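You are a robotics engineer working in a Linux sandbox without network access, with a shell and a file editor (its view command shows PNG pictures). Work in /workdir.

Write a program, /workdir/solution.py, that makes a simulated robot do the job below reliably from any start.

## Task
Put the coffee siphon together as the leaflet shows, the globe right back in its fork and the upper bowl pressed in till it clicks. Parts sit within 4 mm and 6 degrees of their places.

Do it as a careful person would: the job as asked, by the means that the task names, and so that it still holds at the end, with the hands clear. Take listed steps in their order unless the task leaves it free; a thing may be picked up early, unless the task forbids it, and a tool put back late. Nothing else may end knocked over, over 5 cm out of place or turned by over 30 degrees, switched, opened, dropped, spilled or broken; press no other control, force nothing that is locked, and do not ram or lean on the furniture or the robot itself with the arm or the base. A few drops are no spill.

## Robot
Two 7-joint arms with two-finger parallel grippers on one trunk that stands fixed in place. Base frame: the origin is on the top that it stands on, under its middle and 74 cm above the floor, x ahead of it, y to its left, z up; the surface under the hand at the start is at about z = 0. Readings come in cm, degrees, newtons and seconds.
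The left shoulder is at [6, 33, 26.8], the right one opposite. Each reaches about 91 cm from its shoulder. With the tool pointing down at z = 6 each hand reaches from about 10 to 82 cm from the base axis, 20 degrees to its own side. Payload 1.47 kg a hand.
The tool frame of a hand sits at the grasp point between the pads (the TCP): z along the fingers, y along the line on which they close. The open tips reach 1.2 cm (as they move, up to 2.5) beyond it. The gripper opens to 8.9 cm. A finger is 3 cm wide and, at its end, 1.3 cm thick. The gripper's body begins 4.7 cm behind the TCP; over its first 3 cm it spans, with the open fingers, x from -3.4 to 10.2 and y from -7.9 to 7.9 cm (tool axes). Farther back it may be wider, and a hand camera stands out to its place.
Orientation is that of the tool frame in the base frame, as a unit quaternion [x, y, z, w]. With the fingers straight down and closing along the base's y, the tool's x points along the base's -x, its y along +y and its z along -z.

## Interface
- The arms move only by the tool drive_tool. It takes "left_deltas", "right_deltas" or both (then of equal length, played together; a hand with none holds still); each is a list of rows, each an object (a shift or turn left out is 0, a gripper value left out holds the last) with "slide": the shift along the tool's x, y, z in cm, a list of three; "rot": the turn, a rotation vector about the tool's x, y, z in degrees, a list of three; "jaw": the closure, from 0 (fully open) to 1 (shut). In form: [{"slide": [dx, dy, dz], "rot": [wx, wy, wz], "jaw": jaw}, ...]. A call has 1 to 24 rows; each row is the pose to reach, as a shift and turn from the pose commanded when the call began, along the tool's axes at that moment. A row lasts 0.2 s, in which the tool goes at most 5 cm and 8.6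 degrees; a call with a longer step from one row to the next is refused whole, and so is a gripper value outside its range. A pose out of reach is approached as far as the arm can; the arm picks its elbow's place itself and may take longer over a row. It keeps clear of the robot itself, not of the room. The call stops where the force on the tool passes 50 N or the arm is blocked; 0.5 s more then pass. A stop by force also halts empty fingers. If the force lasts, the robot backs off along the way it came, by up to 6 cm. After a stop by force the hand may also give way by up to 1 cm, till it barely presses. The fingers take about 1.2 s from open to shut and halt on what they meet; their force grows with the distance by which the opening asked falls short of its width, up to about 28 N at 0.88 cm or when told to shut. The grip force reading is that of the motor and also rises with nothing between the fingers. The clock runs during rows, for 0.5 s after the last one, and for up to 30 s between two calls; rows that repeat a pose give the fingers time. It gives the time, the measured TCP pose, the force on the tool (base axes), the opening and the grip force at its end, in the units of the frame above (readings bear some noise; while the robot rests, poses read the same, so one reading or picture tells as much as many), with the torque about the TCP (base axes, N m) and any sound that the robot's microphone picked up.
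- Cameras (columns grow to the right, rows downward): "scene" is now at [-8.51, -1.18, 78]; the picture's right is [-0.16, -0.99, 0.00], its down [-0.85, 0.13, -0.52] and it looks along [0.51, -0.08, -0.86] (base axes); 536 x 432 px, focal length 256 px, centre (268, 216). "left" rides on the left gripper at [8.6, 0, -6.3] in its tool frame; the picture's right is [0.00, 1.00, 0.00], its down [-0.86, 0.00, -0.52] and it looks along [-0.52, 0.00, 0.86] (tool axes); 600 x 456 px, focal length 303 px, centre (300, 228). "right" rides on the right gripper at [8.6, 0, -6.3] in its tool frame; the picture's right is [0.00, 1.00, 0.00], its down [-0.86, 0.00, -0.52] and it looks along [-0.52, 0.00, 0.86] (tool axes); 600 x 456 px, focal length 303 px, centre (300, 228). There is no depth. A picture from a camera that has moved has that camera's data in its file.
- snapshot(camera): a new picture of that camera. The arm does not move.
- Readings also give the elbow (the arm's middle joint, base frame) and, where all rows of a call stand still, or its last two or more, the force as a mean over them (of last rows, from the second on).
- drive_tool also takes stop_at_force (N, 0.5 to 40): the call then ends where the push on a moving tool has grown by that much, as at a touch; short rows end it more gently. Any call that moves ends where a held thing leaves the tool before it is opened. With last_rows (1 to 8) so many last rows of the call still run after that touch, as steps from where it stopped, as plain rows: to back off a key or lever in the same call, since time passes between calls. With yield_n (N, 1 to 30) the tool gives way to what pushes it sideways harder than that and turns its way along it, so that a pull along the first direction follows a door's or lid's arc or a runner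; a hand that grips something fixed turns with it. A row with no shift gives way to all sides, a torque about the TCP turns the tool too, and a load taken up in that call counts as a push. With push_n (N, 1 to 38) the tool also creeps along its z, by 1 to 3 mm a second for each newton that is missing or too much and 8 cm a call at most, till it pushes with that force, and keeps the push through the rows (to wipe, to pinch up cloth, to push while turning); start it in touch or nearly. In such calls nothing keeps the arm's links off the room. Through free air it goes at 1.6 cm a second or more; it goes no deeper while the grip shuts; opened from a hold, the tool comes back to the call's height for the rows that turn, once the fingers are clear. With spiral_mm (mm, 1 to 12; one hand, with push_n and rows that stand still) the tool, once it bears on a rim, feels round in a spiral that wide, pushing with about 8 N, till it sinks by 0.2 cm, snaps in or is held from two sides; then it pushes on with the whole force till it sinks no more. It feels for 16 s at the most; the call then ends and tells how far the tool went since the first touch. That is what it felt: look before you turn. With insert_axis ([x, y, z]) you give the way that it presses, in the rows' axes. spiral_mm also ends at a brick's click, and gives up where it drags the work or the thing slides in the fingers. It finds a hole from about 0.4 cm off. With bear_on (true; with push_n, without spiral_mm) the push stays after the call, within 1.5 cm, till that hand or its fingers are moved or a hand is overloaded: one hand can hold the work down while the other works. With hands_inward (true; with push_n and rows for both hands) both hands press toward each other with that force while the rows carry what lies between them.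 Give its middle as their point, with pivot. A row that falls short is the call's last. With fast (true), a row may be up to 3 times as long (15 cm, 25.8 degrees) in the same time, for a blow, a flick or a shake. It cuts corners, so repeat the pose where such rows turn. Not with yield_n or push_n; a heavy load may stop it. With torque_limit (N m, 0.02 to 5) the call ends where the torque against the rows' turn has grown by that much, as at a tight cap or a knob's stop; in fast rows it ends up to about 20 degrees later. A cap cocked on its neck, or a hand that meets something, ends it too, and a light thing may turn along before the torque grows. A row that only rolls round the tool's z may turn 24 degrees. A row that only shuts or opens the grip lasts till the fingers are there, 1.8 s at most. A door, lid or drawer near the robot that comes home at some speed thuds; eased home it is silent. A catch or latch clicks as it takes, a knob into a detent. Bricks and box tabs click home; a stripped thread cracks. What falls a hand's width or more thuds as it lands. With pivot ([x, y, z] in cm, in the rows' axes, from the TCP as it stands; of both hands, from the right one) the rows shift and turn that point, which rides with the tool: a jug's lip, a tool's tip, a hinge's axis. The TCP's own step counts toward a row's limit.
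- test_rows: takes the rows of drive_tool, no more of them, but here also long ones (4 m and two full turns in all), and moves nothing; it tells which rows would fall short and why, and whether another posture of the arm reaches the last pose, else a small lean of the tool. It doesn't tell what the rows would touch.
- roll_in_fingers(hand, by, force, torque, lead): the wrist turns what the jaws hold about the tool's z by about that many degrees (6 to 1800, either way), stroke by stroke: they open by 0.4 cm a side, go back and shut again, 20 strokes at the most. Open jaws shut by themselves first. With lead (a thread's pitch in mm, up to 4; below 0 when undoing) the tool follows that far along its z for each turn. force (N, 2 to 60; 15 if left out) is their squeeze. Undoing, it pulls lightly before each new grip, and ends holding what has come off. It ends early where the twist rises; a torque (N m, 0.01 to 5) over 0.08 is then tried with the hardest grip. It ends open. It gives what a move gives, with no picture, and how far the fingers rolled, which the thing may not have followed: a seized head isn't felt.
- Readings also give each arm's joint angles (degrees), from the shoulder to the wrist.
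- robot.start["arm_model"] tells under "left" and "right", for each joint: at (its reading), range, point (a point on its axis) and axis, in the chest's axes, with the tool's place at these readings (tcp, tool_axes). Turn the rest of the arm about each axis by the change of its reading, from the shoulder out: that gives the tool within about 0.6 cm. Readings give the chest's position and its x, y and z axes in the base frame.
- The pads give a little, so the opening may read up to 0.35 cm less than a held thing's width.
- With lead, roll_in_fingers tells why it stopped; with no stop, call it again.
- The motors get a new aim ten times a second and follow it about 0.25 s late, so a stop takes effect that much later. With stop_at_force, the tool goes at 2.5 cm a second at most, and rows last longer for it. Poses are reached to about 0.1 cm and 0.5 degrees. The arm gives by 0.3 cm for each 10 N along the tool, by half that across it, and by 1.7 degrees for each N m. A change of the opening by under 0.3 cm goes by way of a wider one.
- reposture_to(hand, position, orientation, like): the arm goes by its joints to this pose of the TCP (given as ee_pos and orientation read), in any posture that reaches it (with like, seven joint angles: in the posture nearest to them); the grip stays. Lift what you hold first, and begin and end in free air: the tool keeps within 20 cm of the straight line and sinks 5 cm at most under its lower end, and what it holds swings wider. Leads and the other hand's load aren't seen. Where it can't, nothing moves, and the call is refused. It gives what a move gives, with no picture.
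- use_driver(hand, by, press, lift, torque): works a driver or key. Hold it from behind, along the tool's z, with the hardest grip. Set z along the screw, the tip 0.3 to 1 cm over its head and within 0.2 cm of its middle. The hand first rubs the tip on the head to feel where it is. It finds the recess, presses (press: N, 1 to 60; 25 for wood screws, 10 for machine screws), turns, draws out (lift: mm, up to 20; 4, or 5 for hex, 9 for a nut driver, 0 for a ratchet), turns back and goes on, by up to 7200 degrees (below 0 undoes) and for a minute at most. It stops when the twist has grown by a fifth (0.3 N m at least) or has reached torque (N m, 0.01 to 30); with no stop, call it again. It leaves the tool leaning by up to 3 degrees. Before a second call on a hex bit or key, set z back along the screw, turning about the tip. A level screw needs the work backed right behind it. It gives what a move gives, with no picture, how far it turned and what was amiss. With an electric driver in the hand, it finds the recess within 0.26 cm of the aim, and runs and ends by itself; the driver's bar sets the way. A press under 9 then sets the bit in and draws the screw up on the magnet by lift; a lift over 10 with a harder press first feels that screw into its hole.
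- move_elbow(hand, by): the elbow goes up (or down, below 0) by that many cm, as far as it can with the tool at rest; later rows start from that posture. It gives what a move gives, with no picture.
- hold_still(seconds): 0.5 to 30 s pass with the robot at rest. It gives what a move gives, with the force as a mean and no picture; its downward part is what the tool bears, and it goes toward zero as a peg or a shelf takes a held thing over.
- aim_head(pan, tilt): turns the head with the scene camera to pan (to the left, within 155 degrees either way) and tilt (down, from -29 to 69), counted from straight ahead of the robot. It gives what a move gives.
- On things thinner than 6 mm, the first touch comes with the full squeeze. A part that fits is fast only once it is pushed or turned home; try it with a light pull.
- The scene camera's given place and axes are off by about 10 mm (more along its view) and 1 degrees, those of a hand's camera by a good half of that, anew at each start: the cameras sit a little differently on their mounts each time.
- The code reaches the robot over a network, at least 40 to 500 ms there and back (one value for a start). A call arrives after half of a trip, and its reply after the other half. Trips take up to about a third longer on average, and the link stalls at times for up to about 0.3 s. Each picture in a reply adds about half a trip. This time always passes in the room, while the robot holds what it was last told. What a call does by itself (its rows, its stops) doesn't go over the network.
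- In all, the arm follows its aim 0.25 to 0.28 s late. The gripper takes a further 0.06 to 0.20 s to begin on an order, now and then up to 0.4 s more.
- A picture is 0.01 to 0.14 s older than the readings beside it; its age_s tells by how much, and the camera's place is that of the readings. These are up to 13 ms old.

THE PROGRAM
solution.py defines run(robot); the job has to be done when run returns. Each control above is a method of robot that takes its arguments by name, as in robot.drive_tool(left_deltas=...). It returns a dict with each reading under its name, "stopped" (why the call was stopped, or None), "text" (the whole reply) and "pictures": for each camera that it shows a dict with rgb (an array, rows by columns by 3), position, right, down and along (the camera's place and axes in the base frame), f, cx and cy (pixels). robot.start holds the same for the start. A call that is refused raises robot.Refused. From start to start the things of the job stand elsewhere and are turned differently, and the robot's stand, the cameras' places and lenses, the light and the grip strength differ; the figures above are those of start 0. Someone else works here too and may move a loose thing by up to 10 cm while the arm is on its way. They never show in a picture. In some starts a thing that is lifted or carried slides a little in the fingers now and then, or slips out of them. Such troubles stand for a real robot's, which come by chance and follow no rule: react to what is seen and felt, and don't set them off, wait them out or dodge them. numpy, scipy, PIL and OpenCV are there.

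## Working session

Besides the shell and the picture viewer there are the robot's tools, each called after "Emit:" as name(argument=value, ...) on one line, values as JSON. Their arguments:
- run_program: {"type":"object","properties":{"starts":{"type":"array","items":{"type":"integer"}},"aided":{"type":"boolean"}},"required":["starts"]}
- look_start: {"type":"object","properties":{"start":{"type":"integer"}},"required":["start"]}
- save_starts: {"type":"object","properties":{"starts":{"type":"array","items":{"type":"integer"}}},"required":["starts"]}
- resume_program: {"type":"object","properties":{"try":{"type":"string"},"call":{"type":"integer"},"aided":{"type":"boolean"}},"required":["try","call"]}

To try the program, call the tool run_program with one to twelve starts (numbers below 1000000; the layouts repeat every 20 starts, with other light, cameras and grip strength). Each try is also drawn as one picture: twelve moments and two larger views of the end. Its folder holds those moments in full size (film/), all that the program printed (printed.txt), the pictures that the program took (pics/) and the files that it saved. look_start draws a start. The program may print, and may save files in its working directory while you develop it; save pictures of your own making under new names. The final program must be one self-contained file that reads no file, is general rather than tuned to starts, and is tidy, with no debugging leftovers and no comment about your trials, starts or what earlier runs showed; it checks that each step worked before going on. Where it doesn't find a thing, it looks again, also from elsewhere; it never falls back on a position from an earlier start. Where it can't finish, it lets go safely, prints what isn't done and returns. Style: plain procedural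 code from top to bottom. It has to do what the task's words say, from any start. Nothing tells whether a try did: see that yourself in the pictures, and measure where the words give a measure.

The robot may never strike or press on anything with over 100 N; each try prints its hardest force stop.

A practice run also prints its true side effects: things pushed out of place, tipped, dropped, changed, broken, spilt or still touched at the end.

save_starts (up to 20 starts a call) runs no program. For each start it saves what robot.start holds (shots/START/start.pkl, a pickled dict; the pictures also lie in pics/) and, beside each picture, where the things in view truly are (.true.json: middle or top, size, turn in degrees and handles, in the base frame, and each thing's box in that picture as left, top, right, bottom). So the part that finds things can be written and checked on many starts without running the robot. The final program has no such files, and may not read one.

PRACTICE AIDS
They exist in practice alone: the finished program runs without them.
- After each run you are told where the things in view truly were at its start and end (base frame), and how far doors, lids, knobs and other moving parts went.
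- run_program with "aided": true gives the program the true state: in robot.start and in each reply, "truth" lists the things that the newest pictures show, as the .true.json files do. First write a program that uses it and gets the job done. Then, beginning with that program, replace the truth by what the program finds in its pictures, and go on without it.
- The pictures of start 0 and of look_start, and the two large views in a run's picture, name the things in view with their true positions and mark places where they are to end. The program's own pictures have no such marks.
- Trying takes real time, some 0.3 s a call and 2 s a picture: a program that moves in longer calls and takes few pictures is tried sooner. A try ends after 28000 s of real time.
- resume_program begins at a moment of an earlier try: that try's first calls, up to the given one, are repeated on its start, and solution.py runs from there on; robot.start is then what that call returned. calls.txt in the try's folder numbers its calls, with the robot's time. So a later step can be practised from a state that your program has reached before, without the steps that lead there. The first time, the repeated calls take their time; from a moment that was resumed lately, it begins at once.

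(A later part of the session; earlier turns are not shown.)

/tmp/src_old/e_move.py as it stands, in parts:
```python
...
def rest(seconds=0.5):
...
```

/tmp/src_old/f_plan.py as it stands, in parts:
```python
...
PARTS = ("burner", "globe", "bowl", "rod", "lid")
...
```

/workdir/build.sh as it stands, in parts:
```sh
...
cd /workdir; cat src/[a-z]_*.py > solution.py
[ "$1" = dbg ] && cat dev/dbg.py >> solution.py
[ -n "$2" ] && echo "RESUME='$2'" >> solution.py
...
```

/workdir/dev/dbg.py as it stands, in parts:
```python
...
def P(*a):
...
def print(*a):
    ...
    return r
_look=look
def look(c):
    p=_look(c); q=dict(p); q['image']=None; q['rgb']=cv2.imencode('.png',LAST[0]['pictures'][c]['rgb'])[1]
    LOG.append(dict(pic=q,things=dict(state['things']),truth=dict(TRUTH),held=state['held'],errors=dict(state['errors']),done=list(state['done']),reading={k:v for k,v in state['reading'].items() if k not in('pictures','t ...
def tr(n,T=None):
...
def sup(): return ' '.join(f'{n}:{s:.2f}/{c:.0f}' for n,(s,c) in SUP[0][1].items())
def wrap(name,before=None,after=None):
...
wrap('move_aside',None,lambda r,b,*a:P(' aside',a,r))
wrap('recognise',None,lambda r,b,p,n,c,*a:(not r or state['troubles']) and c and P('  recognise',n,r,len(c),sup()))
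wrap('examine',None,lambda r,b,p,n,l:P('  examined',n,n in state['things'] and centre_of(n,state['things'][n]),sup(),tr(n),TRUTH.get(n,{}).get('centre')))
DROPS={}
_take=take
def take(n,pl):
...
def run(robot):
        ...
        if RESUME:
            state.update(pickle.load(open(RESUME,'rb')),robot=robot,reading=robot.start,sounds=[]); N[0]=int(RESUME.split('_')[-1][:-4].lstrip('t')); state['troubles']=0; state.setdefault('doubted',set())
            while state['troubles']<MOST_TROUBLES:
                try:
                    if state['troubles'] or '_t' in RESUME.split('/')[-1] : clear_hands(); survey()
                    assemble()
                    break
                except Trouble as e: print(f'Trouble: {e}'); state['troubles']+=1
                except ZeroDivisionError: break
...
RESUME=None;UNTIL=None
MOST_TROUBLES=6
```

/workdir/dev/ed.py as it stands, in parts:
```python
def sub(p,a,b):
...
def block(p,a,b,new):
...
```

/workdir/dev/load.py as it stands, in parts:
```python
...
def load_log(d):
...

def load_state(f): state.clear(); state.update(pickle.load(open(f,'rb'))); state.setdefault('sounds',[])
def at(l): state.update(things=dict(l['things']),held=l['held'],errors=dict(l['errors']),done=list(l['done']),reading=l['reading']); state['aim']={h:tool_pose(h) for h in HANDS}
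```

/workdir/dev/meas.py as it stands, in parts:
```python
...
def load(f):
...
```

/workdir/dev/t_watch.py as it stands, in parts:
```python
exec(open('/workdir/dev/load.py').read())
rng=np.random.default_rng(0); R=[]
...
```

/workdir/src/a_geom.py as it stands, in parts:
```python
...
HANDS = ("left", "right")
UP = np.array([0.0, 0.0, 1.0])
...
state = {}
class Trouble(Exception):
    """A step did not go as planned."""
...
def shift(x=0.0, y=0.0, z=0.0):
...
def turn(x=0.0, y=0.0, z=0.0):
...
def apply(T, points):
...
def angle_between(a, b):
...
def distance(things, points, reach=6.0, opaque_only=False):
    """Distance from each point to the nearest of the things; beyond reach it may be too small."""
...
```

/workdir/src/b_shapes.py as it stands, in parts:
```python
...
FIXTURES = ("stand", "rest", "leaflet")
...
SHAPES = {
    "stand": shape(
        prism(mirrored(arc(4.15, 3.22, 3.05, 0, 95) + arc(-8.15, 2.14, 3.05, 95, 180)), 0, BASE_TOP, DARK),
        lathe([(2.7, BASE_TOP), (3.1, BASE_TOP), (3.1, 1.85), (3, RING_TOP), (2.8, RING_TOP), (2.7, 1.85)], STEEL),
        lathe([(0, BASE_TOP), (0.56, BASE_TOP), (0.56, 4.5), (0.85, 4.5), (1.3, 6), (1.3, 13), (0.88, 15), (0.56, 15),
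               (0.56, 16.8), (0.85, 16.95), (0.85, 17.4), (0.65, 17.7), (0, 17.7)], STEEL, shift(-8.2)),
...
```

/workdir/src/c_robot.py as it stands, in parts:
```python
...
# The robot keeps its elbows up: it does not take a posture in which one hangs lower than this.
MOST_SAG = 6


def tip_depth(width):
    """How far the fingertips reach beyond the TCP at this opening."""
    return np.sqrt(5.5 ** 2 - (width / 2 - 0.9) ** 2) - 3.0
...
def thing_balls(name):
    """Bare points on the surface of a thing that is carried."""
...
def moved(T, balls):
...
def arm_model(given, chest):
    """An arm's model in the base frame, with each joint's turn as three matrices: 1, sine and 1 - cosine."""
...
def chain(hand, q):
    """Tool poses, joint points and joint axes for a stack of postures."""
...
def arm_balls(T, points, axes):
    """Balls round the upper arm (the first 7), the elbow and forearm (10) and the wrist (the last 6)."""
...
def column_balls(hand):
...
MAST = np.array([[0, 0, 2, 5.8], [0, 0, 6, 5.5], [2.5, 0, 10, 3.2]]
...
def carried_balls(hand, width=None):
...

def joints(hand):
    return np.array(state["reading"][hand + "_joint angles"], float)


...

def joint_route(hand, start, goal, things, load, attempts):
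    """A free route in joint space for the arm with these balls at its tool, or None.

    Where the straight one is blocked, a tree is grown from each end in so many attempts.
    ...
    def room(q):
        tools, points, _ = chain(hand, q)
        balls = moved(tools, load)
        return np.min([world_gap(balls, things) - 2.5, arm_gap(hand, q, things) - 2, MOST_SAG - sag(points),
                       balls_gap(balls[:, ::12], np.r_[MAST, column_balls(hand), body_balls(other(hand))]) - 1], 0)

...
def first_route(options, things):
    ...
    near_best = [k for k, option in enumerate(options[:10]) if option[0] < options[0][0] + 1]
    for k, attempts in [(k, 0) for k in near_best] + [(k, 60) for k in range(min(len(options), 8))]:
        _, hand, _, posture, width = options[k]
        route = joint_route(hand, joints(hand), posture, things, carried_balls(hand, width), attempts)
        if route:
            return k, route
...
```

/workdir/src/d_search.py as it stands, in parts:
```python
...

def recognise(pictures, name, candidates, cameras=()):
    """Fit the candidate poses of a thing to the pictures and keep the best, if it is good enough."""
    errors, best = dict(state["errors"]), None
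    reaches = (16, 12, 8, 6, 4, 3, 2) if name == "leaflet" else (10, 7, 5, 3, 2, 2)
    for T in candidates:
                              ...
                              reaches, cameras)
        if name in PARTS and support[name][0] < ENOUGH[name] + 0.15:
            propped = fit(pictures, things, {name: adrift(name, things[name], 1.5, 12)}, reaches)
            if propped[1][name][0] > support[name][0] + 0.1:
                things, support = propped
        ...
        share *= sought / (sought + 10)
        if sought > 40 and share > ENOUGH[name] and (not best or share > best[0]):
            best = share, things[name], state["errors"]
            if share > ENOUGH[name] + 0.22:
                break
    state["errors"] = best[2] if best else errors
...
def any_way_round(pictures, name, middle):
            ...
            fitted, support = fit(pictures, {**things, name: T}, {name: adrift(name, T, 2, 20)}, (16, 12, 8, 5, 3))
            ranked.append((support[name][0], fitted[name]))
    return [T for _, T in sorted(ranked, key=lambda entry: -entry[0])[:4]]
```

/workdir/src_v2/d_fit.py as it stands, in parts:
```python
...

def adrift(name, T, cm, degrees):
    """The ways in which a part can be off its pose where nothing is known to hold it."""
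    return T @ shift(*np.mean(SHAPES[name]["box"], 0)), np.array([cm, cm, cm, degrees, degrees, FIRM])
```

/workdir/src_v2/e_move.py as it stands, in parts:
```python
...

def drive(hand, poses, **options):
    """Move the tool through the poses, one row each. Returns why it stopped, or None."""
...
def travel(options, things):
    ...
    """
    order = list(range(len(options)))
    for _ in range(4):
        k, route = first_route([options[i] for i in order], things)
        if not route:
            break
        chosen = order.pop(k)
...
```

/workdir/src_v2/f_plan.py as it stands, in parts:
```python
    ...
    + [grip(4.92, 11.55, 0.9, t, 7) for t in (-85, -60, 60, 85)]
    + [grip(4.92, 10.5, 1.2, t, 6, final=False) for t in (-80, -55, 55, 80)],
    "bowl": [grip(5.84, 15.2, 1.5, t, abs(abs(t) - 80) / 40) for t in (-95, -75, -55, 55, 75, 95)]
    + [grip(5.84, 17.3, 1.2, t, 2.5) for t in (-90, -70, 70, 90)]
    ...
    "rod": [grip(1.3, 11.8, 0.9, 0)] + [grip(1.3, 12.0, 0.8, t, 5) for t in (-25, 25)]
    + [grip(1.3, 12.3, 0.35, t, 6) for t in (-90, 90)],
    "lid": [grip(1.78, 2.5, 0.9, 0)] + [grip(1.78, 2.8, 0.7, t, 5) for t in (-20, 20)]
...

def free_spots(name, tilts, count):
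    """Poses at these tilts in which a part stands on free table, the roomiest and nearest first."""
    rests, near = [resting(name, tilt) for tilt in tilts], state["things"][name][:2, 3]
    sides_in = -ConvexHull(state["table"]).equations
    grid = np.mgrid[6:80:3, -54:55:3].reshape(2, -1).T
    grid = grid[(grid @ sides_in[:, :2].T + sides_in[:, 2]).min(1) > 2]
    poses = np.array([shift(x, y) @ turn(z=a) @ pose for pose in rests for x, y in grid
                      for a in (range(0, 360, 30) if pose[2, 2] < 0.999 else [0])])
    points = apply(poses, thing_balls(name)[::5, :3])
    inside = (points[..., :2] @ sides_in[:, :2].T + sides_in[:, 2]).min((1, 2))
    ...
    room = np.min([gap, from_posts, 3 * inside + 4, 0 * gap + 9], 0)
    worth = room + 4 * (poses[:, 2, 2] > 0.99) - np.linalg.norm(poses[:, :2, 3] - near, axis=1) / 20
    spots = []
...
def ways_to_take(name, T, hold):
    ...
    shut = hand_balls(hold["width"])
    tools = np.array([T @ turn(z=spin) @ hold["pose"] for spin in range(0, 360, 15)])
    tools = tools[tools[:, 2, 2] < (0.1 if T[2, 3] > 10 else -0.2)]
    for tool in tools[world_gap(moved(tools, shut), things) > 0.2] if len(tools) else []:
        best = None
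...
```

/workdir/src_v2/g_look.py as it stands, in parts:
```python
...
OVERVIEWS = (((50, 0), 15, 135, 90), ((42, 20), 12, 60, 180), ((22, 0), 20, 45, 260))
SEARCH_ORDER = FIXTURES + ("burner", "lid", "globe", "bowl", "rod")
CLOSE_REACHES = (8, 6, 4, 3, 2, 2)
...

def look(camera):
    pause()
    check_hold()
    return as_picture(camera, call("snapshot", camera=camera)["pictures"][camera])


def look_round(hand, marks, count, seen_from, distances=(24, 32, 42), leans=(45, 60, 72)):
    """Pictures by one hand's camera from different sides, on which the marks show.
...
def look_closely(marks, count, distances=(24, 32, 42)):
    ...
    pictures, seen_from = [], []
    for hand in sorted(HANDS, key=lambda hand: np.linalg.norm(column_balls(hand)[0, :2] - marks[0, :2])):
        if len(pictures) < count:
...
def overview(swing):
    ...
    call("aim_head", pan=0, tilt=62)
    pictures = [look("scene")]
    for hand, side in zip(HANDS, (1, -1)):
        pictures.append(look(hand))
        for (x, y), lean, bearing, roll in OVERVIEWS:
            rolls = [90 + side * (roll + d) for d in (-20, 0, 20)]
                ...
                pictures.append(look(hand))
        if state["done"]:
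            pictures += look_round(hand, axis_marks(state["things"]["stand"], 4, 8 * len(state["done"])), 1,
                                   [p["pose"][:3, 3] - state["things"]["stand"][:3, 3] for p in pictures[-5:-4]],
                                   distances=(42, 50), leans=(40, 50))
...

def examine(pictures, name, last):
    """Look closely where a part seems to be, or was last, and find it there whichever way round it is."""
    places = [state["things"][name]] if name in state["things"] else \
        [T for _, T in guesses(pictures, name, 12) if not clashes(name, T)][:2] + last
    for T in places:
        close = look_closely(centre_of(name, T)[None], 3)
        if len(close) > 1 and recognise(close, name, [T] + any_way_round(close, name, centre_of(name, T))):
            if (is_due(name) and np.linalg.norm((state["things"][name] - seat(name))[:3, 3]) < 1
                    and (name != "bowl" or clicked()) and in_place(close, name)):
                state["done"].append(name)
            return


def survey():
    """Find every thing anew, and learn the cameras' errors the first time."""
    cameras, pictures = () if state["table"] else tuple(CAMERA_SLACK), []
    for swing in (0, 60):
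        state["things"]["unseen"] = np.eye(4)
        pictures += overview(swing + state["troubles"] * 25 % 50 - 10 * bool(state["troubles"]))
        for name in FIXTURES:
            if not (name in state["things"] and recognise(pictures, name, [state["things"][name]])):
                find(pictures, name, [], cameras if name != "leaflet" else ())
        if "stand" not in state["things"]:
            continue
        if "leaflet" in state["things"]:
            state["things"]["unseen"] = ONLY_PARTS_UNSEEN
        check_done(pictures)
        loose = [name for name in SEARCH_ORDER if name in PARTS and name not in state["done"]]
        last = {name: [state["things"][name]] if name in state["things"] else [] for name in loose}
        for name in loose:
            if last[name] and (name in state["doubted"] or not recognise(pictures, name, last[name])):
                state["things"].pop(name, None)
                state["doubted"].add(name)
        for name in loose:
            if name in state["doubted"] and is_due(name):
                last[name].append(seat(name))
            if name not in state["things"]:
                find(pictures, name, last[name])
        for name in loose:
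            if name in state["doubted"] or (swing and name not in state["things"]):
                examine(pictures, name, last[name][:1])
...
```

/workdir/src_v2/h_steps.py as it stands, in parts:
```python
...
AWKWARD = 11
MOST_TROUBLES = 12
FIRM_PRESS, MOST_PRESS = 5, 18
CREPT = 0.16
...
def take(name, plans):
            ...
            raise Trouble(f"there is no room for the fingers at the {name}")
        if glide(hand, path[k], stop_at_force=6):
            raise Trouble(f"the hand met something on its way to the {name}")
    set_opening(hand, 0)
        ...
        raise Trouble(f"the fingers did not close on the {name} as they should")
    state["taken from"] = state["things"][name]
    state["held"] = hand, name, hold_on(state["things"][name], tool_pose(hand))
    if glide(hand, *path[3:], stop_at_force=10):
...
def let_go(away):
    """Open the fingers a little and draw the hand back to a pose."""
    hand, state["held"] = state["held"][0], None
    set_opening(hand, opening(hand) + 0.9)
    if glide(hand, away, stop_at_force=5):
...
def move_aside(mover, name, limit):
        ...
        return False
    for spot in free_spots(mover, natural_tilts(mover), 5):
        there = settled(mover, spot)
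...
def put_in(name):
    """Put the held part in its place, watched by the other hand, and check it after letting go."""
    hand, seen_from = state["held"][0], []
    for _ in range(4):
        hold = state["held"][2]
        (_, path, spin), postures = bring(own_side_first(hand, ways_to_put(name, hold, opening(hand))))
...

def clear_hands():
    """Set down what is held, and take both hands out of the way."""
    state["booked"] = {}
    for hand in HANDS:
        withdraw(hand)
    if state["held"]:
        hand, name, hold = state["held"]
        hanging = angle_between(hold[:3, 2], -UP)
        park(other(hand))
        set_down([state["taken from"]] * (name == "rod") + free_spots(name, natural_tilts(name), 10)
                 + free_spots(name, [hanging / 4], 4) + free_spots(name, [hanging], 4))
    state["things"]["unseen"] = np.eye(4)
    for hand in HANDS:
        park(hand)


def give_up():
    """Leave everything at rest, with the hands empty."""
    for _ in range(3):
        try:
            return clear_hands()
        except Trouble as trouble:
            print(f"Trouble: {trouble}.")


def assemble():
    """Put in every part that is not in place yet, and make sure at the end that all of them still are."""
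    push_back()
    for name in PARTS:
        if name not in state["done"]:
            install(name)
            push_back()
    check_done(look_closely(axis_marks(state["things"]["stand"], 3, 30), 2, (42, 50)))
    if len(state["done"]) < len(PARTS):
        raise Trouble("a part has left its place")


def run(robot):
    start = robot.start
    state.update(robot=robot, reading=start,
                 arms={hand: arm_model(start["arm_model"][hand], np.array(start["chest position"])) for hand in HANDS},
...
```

```bash
cd /workdir; cat > /tmp/e.py <<'E'
exec(open('/workdir/dev/ed.py').read())
# routes with more room first
sub('src/c_robot.py','''def joint_route(hand, start, goal, things, load, attempts):
    """A free route in joint space for the arm with these balls at its tool, or None.
''','''def joint_route(hand, start, goal, things, load, attempts, margin):
    """A route in joint space on which the arm, with these balls at its tool, keeps a margin from the things; or None.
''')
sub('src/c_robot.py','''        tools, points, _ = chain(hand, q)
        balls = moved(tools, load)
        return np.min([world_gap(balls, things) - 2.5, arm_gap(hand, q, things) - 2, MOST_SAG - sag(points),
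''','''        tools, points, axes = chain(hand, q)
        balls = moved(tools, load)
        return np.min([world_gap(np.hstack([balls, arm_balls(tools, points, axes)]), things, margin + 0.5) - margin,
                       arm_gap(hand, q, {}) - 2, MOST_SAG - sag(points),
''')
sub('src/c_robot.py','''    for k, attempts in [(k, 0) for k in near_best] + [(k, 60) for k in range(min(len(options), 8))]:
        _, hand, _, posture, width = options[k]
        route = joint_route(hand, joints(hand), posture, things, carried_balls(hand, width), attempts)
''','''    for k, attempts, margin in ([(k, 0, WIDE_BERTH) for k in near_best] + [(k, 30, WIDE_BERTH) for k in near_best[:2]]
                                + [(k, 0, LEAST_BERTH) for k in near_best]
                                + [(k, 60, LEAST_BERTH) for k in range(min(len(options), 8))]):
        _, hand, _, posture, width = options[k]
        route = joint_route(hand, joints(hand), posture, things, carried_balls(hand, width), attempts, margin)
''')
sub('src/c_robot.py','''MOST_SAG = 6
''','''MOST_SAG = 6

# How far an arm that travels keeps from the things if it can, and at the least.
WIDE_BERTH, LEAST_BERTH = 5.0, 2.5
''')
sub('src/c_robot.py','''def joints(hand):''','''def free_hands():
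    return [hand for hand in HANDS if not (state["held"] and state["held"][0] == hand)]


def joints(hand):''')
sub('src/d_fit.py','''scale




def adrift''','''scale


def adrift''')
open('/workdir/src/d_fit.py','a').write('\n\n')
# plausibility
sub('src/d_search.py','''def recognise(pictures, name, candidates, cameras=()):
    """Fit the candidate poses of a thing to the pictures and keep the best, if it is good enough."""
    errors, best = dict(state["errors"]), None
''','''def can_rest(name, T):
    """Whether a part at this pose would lie on the table as it does by itself, or lean on something."""
    points, tilt = apply(T, SHAPES[name]["edges"][::3, 0]), angle_between(T[:3, 2], UP)
    low, posts = points[:, 2].min(), np.r_[MAST[:3], column_balls("left"), column_balls("right")]
    gap = min(distance(surroundings(name, "unseen"), points, 1.0).min(), balls_gap(np.c_[points, 0 * points[:, 0]], posts))
    return low > -0.6 and (gap < 0.8 or (low < 0.6 and min(abs(tilt - t) for t in TILTS[name] + [180]) < 8))


def recognise(pictures, name, candidates, cameras=(), stricter=0.0):
    """Fit the candidate poses of a thing to the pictures and keep the best, if it is good enough."""
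    errors, best, enough = dict(state["errors"]), None, ENOUGH[name] + stricter
''')
sub('src/d_search.py','''        if name in PARTS and support[name][0] < ENOUGH[name] + 0.15:''','''        if name in PARTS and support[name][0] < enough + 0.15:''')
sub('src/d_search.py','''            if propped[1][name][0] > support[name][0] + 0.1:''','''            if propped[1][name][0] > support[name][0] + 0.1 and can_rest(name, propped[0][name]):''')
sub('src/d_search.py','''        if sought > 40 and share > ENOUGH[name] and (not best or share > best[0]):
            best = share, things[name], state["errors"]
            if share > ENOUGH[name] + 0.22:
''','''        if sought > 40 and share > (best[0] if best else enough) and (name in FIXTURES or can_rest(name, things[name])):
            best = share, things[name], state["errors"]
            if share > enough + 0.22 + stricter:
''')
sub('src/d_search.py','''            ranked.append((support[name][0], fitted[name]))
''','''            ranked.append((support[name][0] - 0.2 * (not can_rest(name, fitted[name])), fitted[name]))
''')
# watching
sub('src/e_move.py','''def drive(hand, poses, **options):''','''def snapshot(camera):
    return as_picture(camera, call("snapshot", camera=camera)["pictures"][camera])


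def seems_gone(pictures, name):
    """Whether one of the pictures lacks a thing's edges where it should show them, and no other has them."""
    loose, lacking = {name: on_table(name, state["things"][name], 0.3)}, False
    for picture in pictures:
        share, sought = fit([picture], state["things"], loose, (5, 3, 2))[1][name]
        if share > 0.5 and sought > 15:
            return False
        lacking |= share < 0.33 and sought > (40 if picture["camera"] in HANDS else 15)
    return lacking


def look(camera):
    """A picture, taken at rest. Once the things are known, it also has to show that none has been moved."""
    pause()
    check_hold()
    picture = snapshot(camera)
    watched = set() if "unseen" in state["things"] else set(state["things"]) - state["doubted"] - state["missed"]
    for name in sorted(watched - set(state["done"])):
        if seems_gone([picture], name) and seems_gone([snapshot(camera) for camera in CAMERA_SLACK], name):
            state["doubted"].add(name)
            state["missed"].add(name)
            raise Trouble(f"the {name} is not where it was")
    return picture


def drive(hand, poses, **options):''')
sub('src/e_move.py','''    order = list(range(len(options)))
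    for _ in range(4):
''','''    order = list(range(len(options)))
    if options and "unseen" not in things:
        look("scene")
    for _ in range(4):
''')
sub('src/g_look.py','''def look(camera):
    pause()
    check_hold()
    return as_picture(camera, call("snapshot", camera=camera)["pictures"][camera])


''','')
sub('src/g_look.py','for hand in sorted(HANDS, key=','for hand in sorted(free_hands(), key=')
sub('src/g_look.py','''    pictures = [look("scene")]
    for hand, side in zip(HANDS, (1, -1)):
        pictures.append(look(hand))
''','''    pictures = [look(camera) for camera in CAMERA_SLACK]
    for hand in free_hands():
        side = 1 if hand == "left" else -1
''')
sub('src/g_look.py','''[p["pose"][:3, 3] - state["things"]["stand"][:3, 3] for p in pictures[-5:-4]]''','''[p["pose"][:3, 3] - state["things"]["stand"][:3, 3] for p in pictures[-4:-3]]''')
block('src/g_look.py','def examine(',None,'''def examine(pictures, name, last):
    """Look closely where a part seems to be, or was last, and find it there whichever way round it is."""
    places, visited = [state["things"][name]] if name in state["things"] else [], []
    places += [T for _, T in guesses(pictures, name, 12) if not clashes(name, T)][:3] + last
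    for T in places:
        middle = centre_of(name, T)
        if any(np.linalg.norm(middle - earlier) < 5 for earlier in visited):
            continue
        visited.append(middle)
        close = look_closely(middle[None], 3)
        if len(close) > 1:
            recognise(close, name, [T] + any_way_round(close, name, middle), stricter=0.08)
        if name in state["things"]:
            if (is_due(name) and np.linalg.norm((state["things"][name] - seat(name))[:3, 3]) < 1
                    and (name != "bowl" or clicked()) and in_place(close, name)):
                state["done"].append(name)
            return


def find_parts(pictures, thoroughly):
    """Find the parts that are neither in place nor in hand; those in doubt also from close by."""
    loose = [name for name in SEARCH_ORDER if name not in state["done"] and name not in (state["held"] or ())[1:2]]
    last = {name: [state["things"][name]] if name in state["things"] else [] for name in loose}
    for name in loose:
        if last[name] and (name in state["doubted"] or not recognise(pictures, name, last[name])):
            state["things"].pop(name, None)
            state["doubted"].add(name)
    for name in loose:
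        if name not in state["things"]:
            find(pictures, name, last[name] + ([seat(name)] if name in state["doubted"] and is_due(name) else []))
    for name in loose:
        if name in state["doubted"] or (thoroughly and name not in state["things"]):
            examine(pictures, name, last[name])
        if name in state["things"]:
            state["doubted"].discard(name)


def survey():
    """Find every thing anew, and learn the cameras' errors the first time. What is hidden stays where it was."""
    cameras, pictures, troubles = () if state["table"] else tuple(CAMERA_SLACK), [], len(state["troubles"])
    state["doubted"] -= set(FIXTURES)
    before = surroundings("unseen", *state["doubted"])
    for swing in (0, 60):
        state["things"]["unseen"] = np.eye(4)
        pictures += overview(swing + troubles * 25 % 50 - 10 * bool(troubles))
        for name in FIXTURES:
            if not (name in state["things"] and recognise(pictures, name, [state["things"][name]])):
                find(pictures, name, [], cameras if name != "leaflet" else ())
        if "stand" not in state["things"]:
            continue
        if "leaflet" in state["things"]:
            state["things"]["unseen"] = ONLY_PARTS_UNSEEN
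        for name in sorted(state["done"], key=PARTS.index):
            state["things"][name] = seat(name)
        check_done(pictures)
        find_parts(pictures, thoroughly=swing > 0)
        if set(state["things"]) >= {*FIXTURES, *PARTS}:
            break
    state["things"] = {**before, **surroundings("unseen")}
    if "stand" not in state["things"]:
        raise Trouble("the stand is nowhere to be seen")
    if cameras:
        loose = {name: on_table(name, T) for name, T in surroundings("leaflet").items()}
        state["things"] = fit(pictures, state["things"], loose, (5, 4, 3, 2, 2), cameras)[0]
        feet = [apply(T, thing_balls(name)[:, :3]) for name, T in state["things"].items()]
        feet = np.concatenate(feet + [column_balls(hand)[:, :3] for hand in HANDS] + [[[0, 0, 0]]])
        state["table"] = feet[feet[:, 2] < 1, :2].tolist()


''')
sub('src/g_look.py','SEARCH_ORDER = FIXTURES + ("burner"','SEARCH_ORDER = ("burner"')
sub('src/g_look.py','''        if state["done"]:
            pictures += look_round''','''        if state["done"] and "stand" in state["things"]:
            pictures += look_round''')
# grips
sub('src/f_plan.py','''    + [grip(4.92, 10.5, 1.2, t, 6, final=False) for t in (-80, -55, 55, 80)],''','''    + [grip(4.92, 10.5, 1.2, t, 6, final=False) for t in (-80, -55, 55, 80)]
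    + [grip(7.76, 3.8, 1.1, t, 7, final=False) for t in (-135, -110, -85, -62, 62, 85, 110, 135)],''')
sub('src/f_plan.py','''    + [grip(1.3, 12.3, 0.35, t, 6) for t in (-90, 90)],''','''    + [grip(1.3, 12.2, 0.5, t, 6) for t in (-92, 92)]
    + [grip(2.0, height, inset, side * t, 7, final=False) for side in (-1, 1) for height, inset, t in (
        (5.3, 0.9, 93), (4.6, 0.4, 68), (6.0, 0.4, 118), (3.9, -0.2, 48), (6.7, -0.2, 138))],''')
sub('src/f_plan.py','''    tools = np.array([T @ turn(z=spin) @ hold["pose"] for spin in range(0, 360, 15)])
    tools = tools[tools[:, 2, 2] < (0.1 if T[2, 3] > 10 else -0.2)]
''','''    level = np.degrees(np.arctan2(T[2, 1], T[2, 0]))
    tools = np.array([T @ turn(z=level + spin) @ hold["pose"] for spin in range(0, 360, 15)])
    tools[:, 2, 3] += np.clip(0.21 - world_gap(moved(tools, shut), {}), 0, 0.35)
    tools = tools[tools[:, 2, 2] < (0.1 if T[2, 3] > 10 else -0.2)]
''')
# steps
sub('src/h_steps.py','''        if glide(hand, path[k], stop_at_force=6):
            raise''','''        if glide(hand, path[k], stop_at_force=6) and np.linalg.norm((tool_pose(hand) - path[2])[:3, 3]) > 0.25:
            raise''')
sub('src/h_steps.py','''    state["taken from"] = state["things"][name]
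''','''    state["taken from"], state["tries"] = state["things"][name], 0
''')
sub('src/h_steps.py','''    hand, state["held"] = state["held"][0], None
''','''    (hand, name, _), state["held"] = state["held"], None
    state["doubted"].add(name)
''')
sub('src/h_steps.py','''    hand, seen_from = state["held"][0], []
''','''    hand, seen_from = state["held"][0], []
    state["tries"] += 1
''')
sub('src/h_steps.py','''    for spot in free_spots(mover, natural_tilts(mover), 5):''','''    for spot in [spot for tilt in natural_tilts(mover) for spot in free_spots(mover, tilt, 5)]:''')
sub('src/f_plan.py','''def free_spots(name, tilts, count):
    """Poses at these tilts in which a part stands on free table, the roomiest and nearest first."""
    rests, near = [resting(name, tilt) for tilt in tilts], state["things"][name][:2, 3]
''','''def free_spots(name, tilt, count):
    """Poses at this tilt in which a part stands on free table, the roomiest and nearest first."""
    pose, near = resting(name, tilt), state["things"][name][:2, 3]
''')
sub('src/f_plan.py','''    poses = np.array([shift(x, y) @ turn(z=a) @ pose for pose in rests for x, y in grid
                      for a in (range(0, 360, 30) if pose[2, 2] < 0.999 else [0])])
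''','''    turned = np.array([turn(z=a) @ pose for a in (range(0, 360, 30) if tilt else [0])])
    poses = np.concatenate([shift(x, y) @ turned for x, y in grid])
''')
sub('src/f_plan.py','worth = room + 4 * (poses[:, 2, 2] > 0.99) - ','worth = room - ')
block('src/h_steps.py','def clear_hands():',None,'''def clear_hands():
    """Take the hands out of the way; one that holds a part only rises."""
    state["booked"] = {}
    for hand in HANDS:
        withdraw(hand)
    state["things"]["unseen"] = np.eye(4)
    for hand in free_hands():
        park(hand)


def lay_aside():
    """Set the held part down wherever there is room: as it rests by itself if that can be done."""
    _, name, hold = state["held"]
    state["things"].pop("unseen", None)
    hanging = angle_between(hold[:3, 2], -UP)
    set_down([state["taken from"]] * (name == "rod")
             + [spot for tilt in natural_tilts(name) + [hanging / 4, hanging] for spot in free_spots(name, tilt, 7)])


def take_stock():
    """Find out how things stand. A part in hand is kept if it is due and has been tried only once."""
    clear_hands()
    survey()
    if state["held"] and not (is_due(state["held"][1]) and state["tries"] == 1):
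        lay_aside()
        survey()


def give_up():
    """Leave everything at rest, with the hands empty."""
    for _ in range(3):
        try:
            clear_hands()
            if state["held"]:
                lay_aside()
            return
        except Trouble as trouble:
            print(f"Trouble: {trouble}.")


def assemble():
    """Put in every part that is not in place yet, and make sure at the end that all of them still are."""
    if state["held"]:
        put_in(state["held"][1])
    push_back()
    for name in PARTS:
        if name not in state["done"]:
            install(name)
            push_back()
    check_done(look_closely(axis_marks(state["things"]["stand"], 3, 30), 2, (42, 50)))
    if len(state["done"]) < len(PARTS):
        raise Trouble("a part has left its place")


def run(robot):
    start, troubles = robot.start, []
    state.update(robot=robot, reading=start, errors={camera: np.zeros(6) for camera in CAMERA_SLACK},
                 arms={hand: arm_model(start["arm_model"][hand], np.array(start["chest position"])) for hand in HANDS},
                 things={}, table=[], done=[], doubted=set(), missed=set(), held=None, booked={}, sounds=[], plans=0,
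                 troubles=troubles)
    state["aim"] = {hand: tool_pose(hand) for hand in HANDS}
    while len(troubles) < MOST_TROUBLES and not any(troubles.count(t) >= MOST_ALIKE for t in troubles):
        try:
            take_stock()
            assemble()
            break
        except Trouble as trouble:
            print(f"Trouble: {trouble}.")
            troubles.append(str(trouble))
    else:
        give_up()
    if len(state["done"]) < len(PARTS):
        print("Not in place: " + ", ".join(name for name in PARTS if name not in state["done"]) + ".")
    elif creep() > 2 * CREPT:
        print("The globe is not right back in its fork.")
    else:
        print("The siphon is put together.")
''')
sub('src/h_steps.py','MOST_TROUBLES = 12\n','MOST_TROUBLES, MOST_ALIKE = 16, 5\n')
# dev
sub('dev/dbg.py','''state['troubles']=0; state.setdefault('doubted',set())
            while state['troubles']<MOST_TROUBLES:''','''state['troubles']=[]; state.setdefault('doubted',set()); state.setdefault('missed',set())
            while len(state['troubles'])<MOST_TROUBLES:''')
sub('dev/dbg.py',": clear_hands(); survey()",": take_stock()")
sub('dev/dbg.py',"print(f'Trouble: {e}'); state['troubles']+=1","print(f'Trouble: {e}'); state['troubles'].append(1)")
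sub('dev/dbg.py',"lambda r,b,p,n,c,*a:(not r","lambda r,b,p,n,c,*a,**k:(not r")
sub('dev/dbg.py',"_look=look\ndef look(c):\n    p=_look(c);","_look=snapshot\ndef snapshot(c):\n    p=_look(c);")
sub('dev/dbg.py',"DROPS={}\n","wrap('seems_gone',None,lambda r,b,p,n:r and P('  seems_gone',n,[q['camera'] for q in p],sup(),tr(n)))\nDROPS={}\n")
sub('dev/dbg.py',"MOST_TROUBLES=6","MOST_TROUBLES=8;MOST_ALIKE=3")
sub('dev/load.py',"state.setdefault('sounds',[])","state.setdefault('sounds',[]); state.setdefault('missed',set())")
E
python3 /tmp/e.py; ./build.sh; cat > /tmp/a.py <<'E'
exec(open('/workdir/dev/load.py').read())
import re as _re
for d in sorted(glob.glob('runs/023_*'))[int(sys.argv[1])::2]:
    txt=open(d+'/log.txt').read(); L=load_log(d); st=sorted(glob.glob(d+'/state_*.pkl'))[0]; c=0
    for p,n in _re.findall(r'p(\d+)\] +examined (\w+)',txt):
        p=int(p); load_state(st); at(L[p-1]); c+=1
        if c>7: break
        pics=[l['pic'] for l in L[p-3:p]]; t=L[p-1]['truth'][n]
        if n not in state['things']: continue
        T=state['things'][n]; t0=time.time()
        _f=fit; S=[]
        ok=recognise(pics,n,[T]+any_way_round(pics,n,centre_of(n,T)),stricter=0.08)
        s=ok and fit(pics,surroundings('unseen'),{n:adrift(n,state['things'][n],.2,1)},(3,2))[1][n]
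        print(d[-2:],n,t['centre'],t['tilt'],ok,ok and (centre_of(n,state['things'][n])-t['centre'],round(angle_between(state['things'][n][:3,2],UP)),np.round(s,2)),f'{time.time()-t0:.0f}s',flush=True)
    del L
E
python3 /tmp/a.py 0 > /tmp/o0 & python3 /tmp/a.py 1 > /tmp/o1; wait; cat /tmp/o0 /tmp/o1 | sed 's/array//g'
```

```text
1926 solution.py
56 burner [60.5, -18.2, 2.3] 0 True (([ 0.09,  0.04, -0.04]), 1, ([  0.87, 245.  ])) 4s
56 globe [45.2, -20.2, 5.6] 0 True (([ 0.15,  0.01, -0.06]), 1, ([  0.64, 185.89])) 5s
56 globe [39.6, -34.7, 3.6] 102 True (([ 0.11,  0.02, -0.09]), 102, ([  0.62, 314.3 ])) 6s
58 burner [10.4, -3.0, 2.3] 0 True (([-0.02, -0.01, -0.01]), 1, ([  0.76, 233.08])) 4s
58 burner [9.3, 0.1, 2.3] 0 True (([-0.05,  0.03,  0.06]), 1, ([  0.77, 247.81])) 3s
58 globe [14.1, -10.1, -70.4] 102 False False 4s
58 globe [14.1, -10.1, -70.4] 102 False False 4s
60 burner [44.9, -4.2, 2.3] 0 True (([ 0.05, -0.12,  0.01]), 1, ([  0.83, 240.85])) 3s
60 globe [53.7, -5.6, 3.6] 102 True (([ 0.04, -0.04, -0.03]), 101, ([  0.62, 296.52])) 4s
60 bowl [27.3, -7.2, 2.8] 86 True (([ 0.1 , -0.21, -0.01]), 86, ([  0.63, 258.09])) 5s
60 bowl [26.2, -7.7, 2.8] 86 True (([ 0.17, -0.13,  0.05]), 87, ([  0.61, 272.79])) 5s
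60 bowl [54.0, -27.3, 2.5] 79 True (([0.06, 0.02, 0.03]), 79, ([  0.62, 319.92])) 4s
60 rod [35.9, 12.7, 1.0] 93 False False 3s
60 rod [35.9, 12.7, 1.0] 93 False False 3s
62 burner [61.0, -15.0, 2.3] 0 True (([-0.03, -0.06, -0.  ]), 1, ([  0.84, 235.5 ])) 3s
62 globe [75.2, -24.9, 3.6] 102 True (([-0.03, -0.03, -0.07]), 101, ([  0.6 , 280.11])) 4s
65 burner [49.4, -30.2, 2.3] 0 True (([-0.06, -0.04, -0.04]), 1, ([  0.83, 239.22])) 3s
65 globe [52.6, -31.2, 3.6] 102 True (([-0.02, -0.03, -0.03]), 101, ([  0.67, 287.62])) 3s
65 bowl [27.7, -9.4, 2.5] 79 True (([ 0.06,  0.07, -0.  ]), 79, ([  0.59, 297.28])) 5s
65 rod [12.5, -5.3, 1.0] 93 True (([ 28.66, -30.19,  -0.36]), 90, ([  0.51, 156.2 ])) 3s
67 burner [7.9, 18.4, 2.3] 0 True (([-0.02,  0.06,  0.07]), 2, ([  0.73, 247.06])) 3s
57 burner [58.1, -27.6, 2.3] 0 True (([ 0.06,  0.13, -0.05]), 0, ([  0.76, 232.01])) 4s
57 globe [47.8, -20.7, 3.6] 102 True (([-0.05,  0.04, -0.15]), 102, ([  0.56, 275.41])) 4s
57 bowl [51.9, -0.8, 2.5] 79 True (([ 0.01,  0.17, -0.06]), 79, ([  0.54, 317.49])) 5s
57 rod [11.1, -7.9, 1.0] 93 False False 4s
59 globe [50.4, -27.9, 5.6] 0 True (([-0.04, -0.05,  0.07]), 1, ([  0.65, 354.48])) 4s
59 globe [57.0, -29.9, 5.6] 0 True (([ 0.  , -0.13, -0.06]), 0, ([  0.65, 431.3 ])) 4s
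59 burner [52.0, 3.3, 2.3] 0 True (([ 0.01, -0.  ,  0.  ]), 0, ([  0.71, 238.14])) 3s
59 globe [28.5, -34.8, 5.6] 0 True (([-0.01,  0.01, -0.06]), 1, ([  0.67, 258.11])) 4s
59 burner [39.9, -28.5, 2.3] 0 True (([ 0.  , -0.01, -0.04]), 1, ([  0.82, 238.15])) 4s
59 burner [56.7, -27.0, 2.3] 0 True (([ 0.04,  0.01, -0.01]), 1, ([  0.86, 246.67])) 3s
59 globe [51.1, -27.0, 5.6] 0 True (([-0.02, -0.02, -0.07]), 0, ([  0.69, 428.69])) 4s
61 burner [66.4, -26.5, 2.3] 0 True (([-0.03,  0.07, -0.05]), 0, ([  0.78, 233.99])) 3s
61 globe [67.8, -26.7, 3.6] 102 True (([-0.02,  0.02, -0.1 ]), 102, ([  0.57, 280.92])) 4s
61 bowl [30.2, -2.0, 2.5] 79 True (([ 0.06, -0.02,  0.01]), 79, ([  0.55, 282.11])) 4s
61 rod [8.8, 7.5, 1.0] 93 True (([-0.07,  0.12,  0.11]), 92, ([  0.62, 197.76])) 3s
61 lid [54.8, -10.8, 1.6] 0 True (([ 0.02,  0.01, -0.13]), 0, ([  0.78, 163.89])) 3s
64 burner [64.0, -27.3, 2.3] 0 True (([0.03, 0.03, 0.04]), 1, ([  0.75, 248.06])) 3s
64 globe [51.7, -17.9, 5.6] 0 True (([ 0.  ,  0.1 , -0.01]), 1, ([  0.6 , 269.53])) 4s
64 bowl [10.6, -16.2, 2.5] 79 True (([ 0.12, -0.12, -0.04]), 79, ([  0.51, 310.3 ])) 4s
64 rod [32.6, 19.7, 1.0] 95 True (([-0.02, -0.  ,  0.1 ]), 95, ([  0.71, 216.44])) 2s
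66 burner [42.6, -15.5, 2.3] 0 False False 3s
68 burner [60.9, -7.5, 2.3] 0 True (([ 0.05,  0.11, -0.01]), 1, ([  0.82, 235.85])) 3s
68 burner [56.4, -14.6, 2.3] 0 True (([ 0.03,  0.09, -0.07]), 1, ([  0.79, 234.25])) 3s
68 globe [48.6, -19.7, 3.6] 102 True (([-0.05,  0.03, -0.05]), 101, ([  0.59, 297.47])) 4s
68 bowl [17.5, -4.6, 2.5] 79 True (([ 0.1 ,  0.09, -0.09]), 79, ([  0.54, 310.07])) 4s
68 lid [46.7, 9.4, 1.6] 0 True (([0.  , 0.02, 0.03]), 1, ([  0.81, 164.75])) 3s
68 rod [41.6, 12.0, 1.2] 95 True (([0.11, 0.03, 0.08]), 96, ([  0.64, 239.08])) 3s
```

```bash
cd /workdir; ls; wc -l src/*.py solution.py; cat build.sh; ls runs | tail -30; ls dev
```

```text
build.sh
dev
pics
runs
shots
solution.py
src
src_v2
start0
tab.py
   198 src/a_geom.py
    45 src/b_shapes.py
   321 src/c_robot.py
   186 src/d_fit.py
   194 src/d_search.py
   196 src/e_move.py
   275 src/f_plan.py
   186 src/g_look.py
   325 src/h_steps.py
  1926 solution.py
  3852 total
#!/bin/bash
cd /workdir; cat src/[a-z]_*.py > solution.py
[ "$1" = dbg ] && cat dev/dbg.py >> solution.py
[ -n "$2" ] && echo "RESUME='$2'" >> solution.py
[ -n "$3" ] && echo "UNTIL='$3'" >> solution.py
python3 -c "exec(open('/workdir/solution.py').read())" && wc -l solution.py
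019_start44
020_start45
020_start46
020_start47
020_start48
020_start49
020_start50
020_start51
020_start52
020_start53
020_start54
020_start55
020_start63
021_start0
021_start1
021_start2
021_start3
022_start47
023_start56
023_start57
023_start58
023_start59
023_start60
023_start61
023_start62
023_start64
023_start65
023_start66
023_start67
023_start68
base.py
dbg.py
dims_out.txt
dims_src.txt
e1.py
e2.py
e2lib.py
e3.py
ed.py
ev.py
ev2.py
kin.py
load.py
meas.py
mkref.py
mont.py
names.py
ortho.py
r_data.py
r_phys.py
rect.py
ref.pkl
rp.py
t_creep.py
t_det.py
t_dims.py
t_drop.py
t_fit.py
t_grip.py
t_leaf.py
t_mock.py
t_mock2.py
t_plan.py
t_post.py
t_post2.py
t_post3.py
t_pp.py
t_push.py
t_watch.py
t_why.py
truth.py
x_post.py
x_push.py
```

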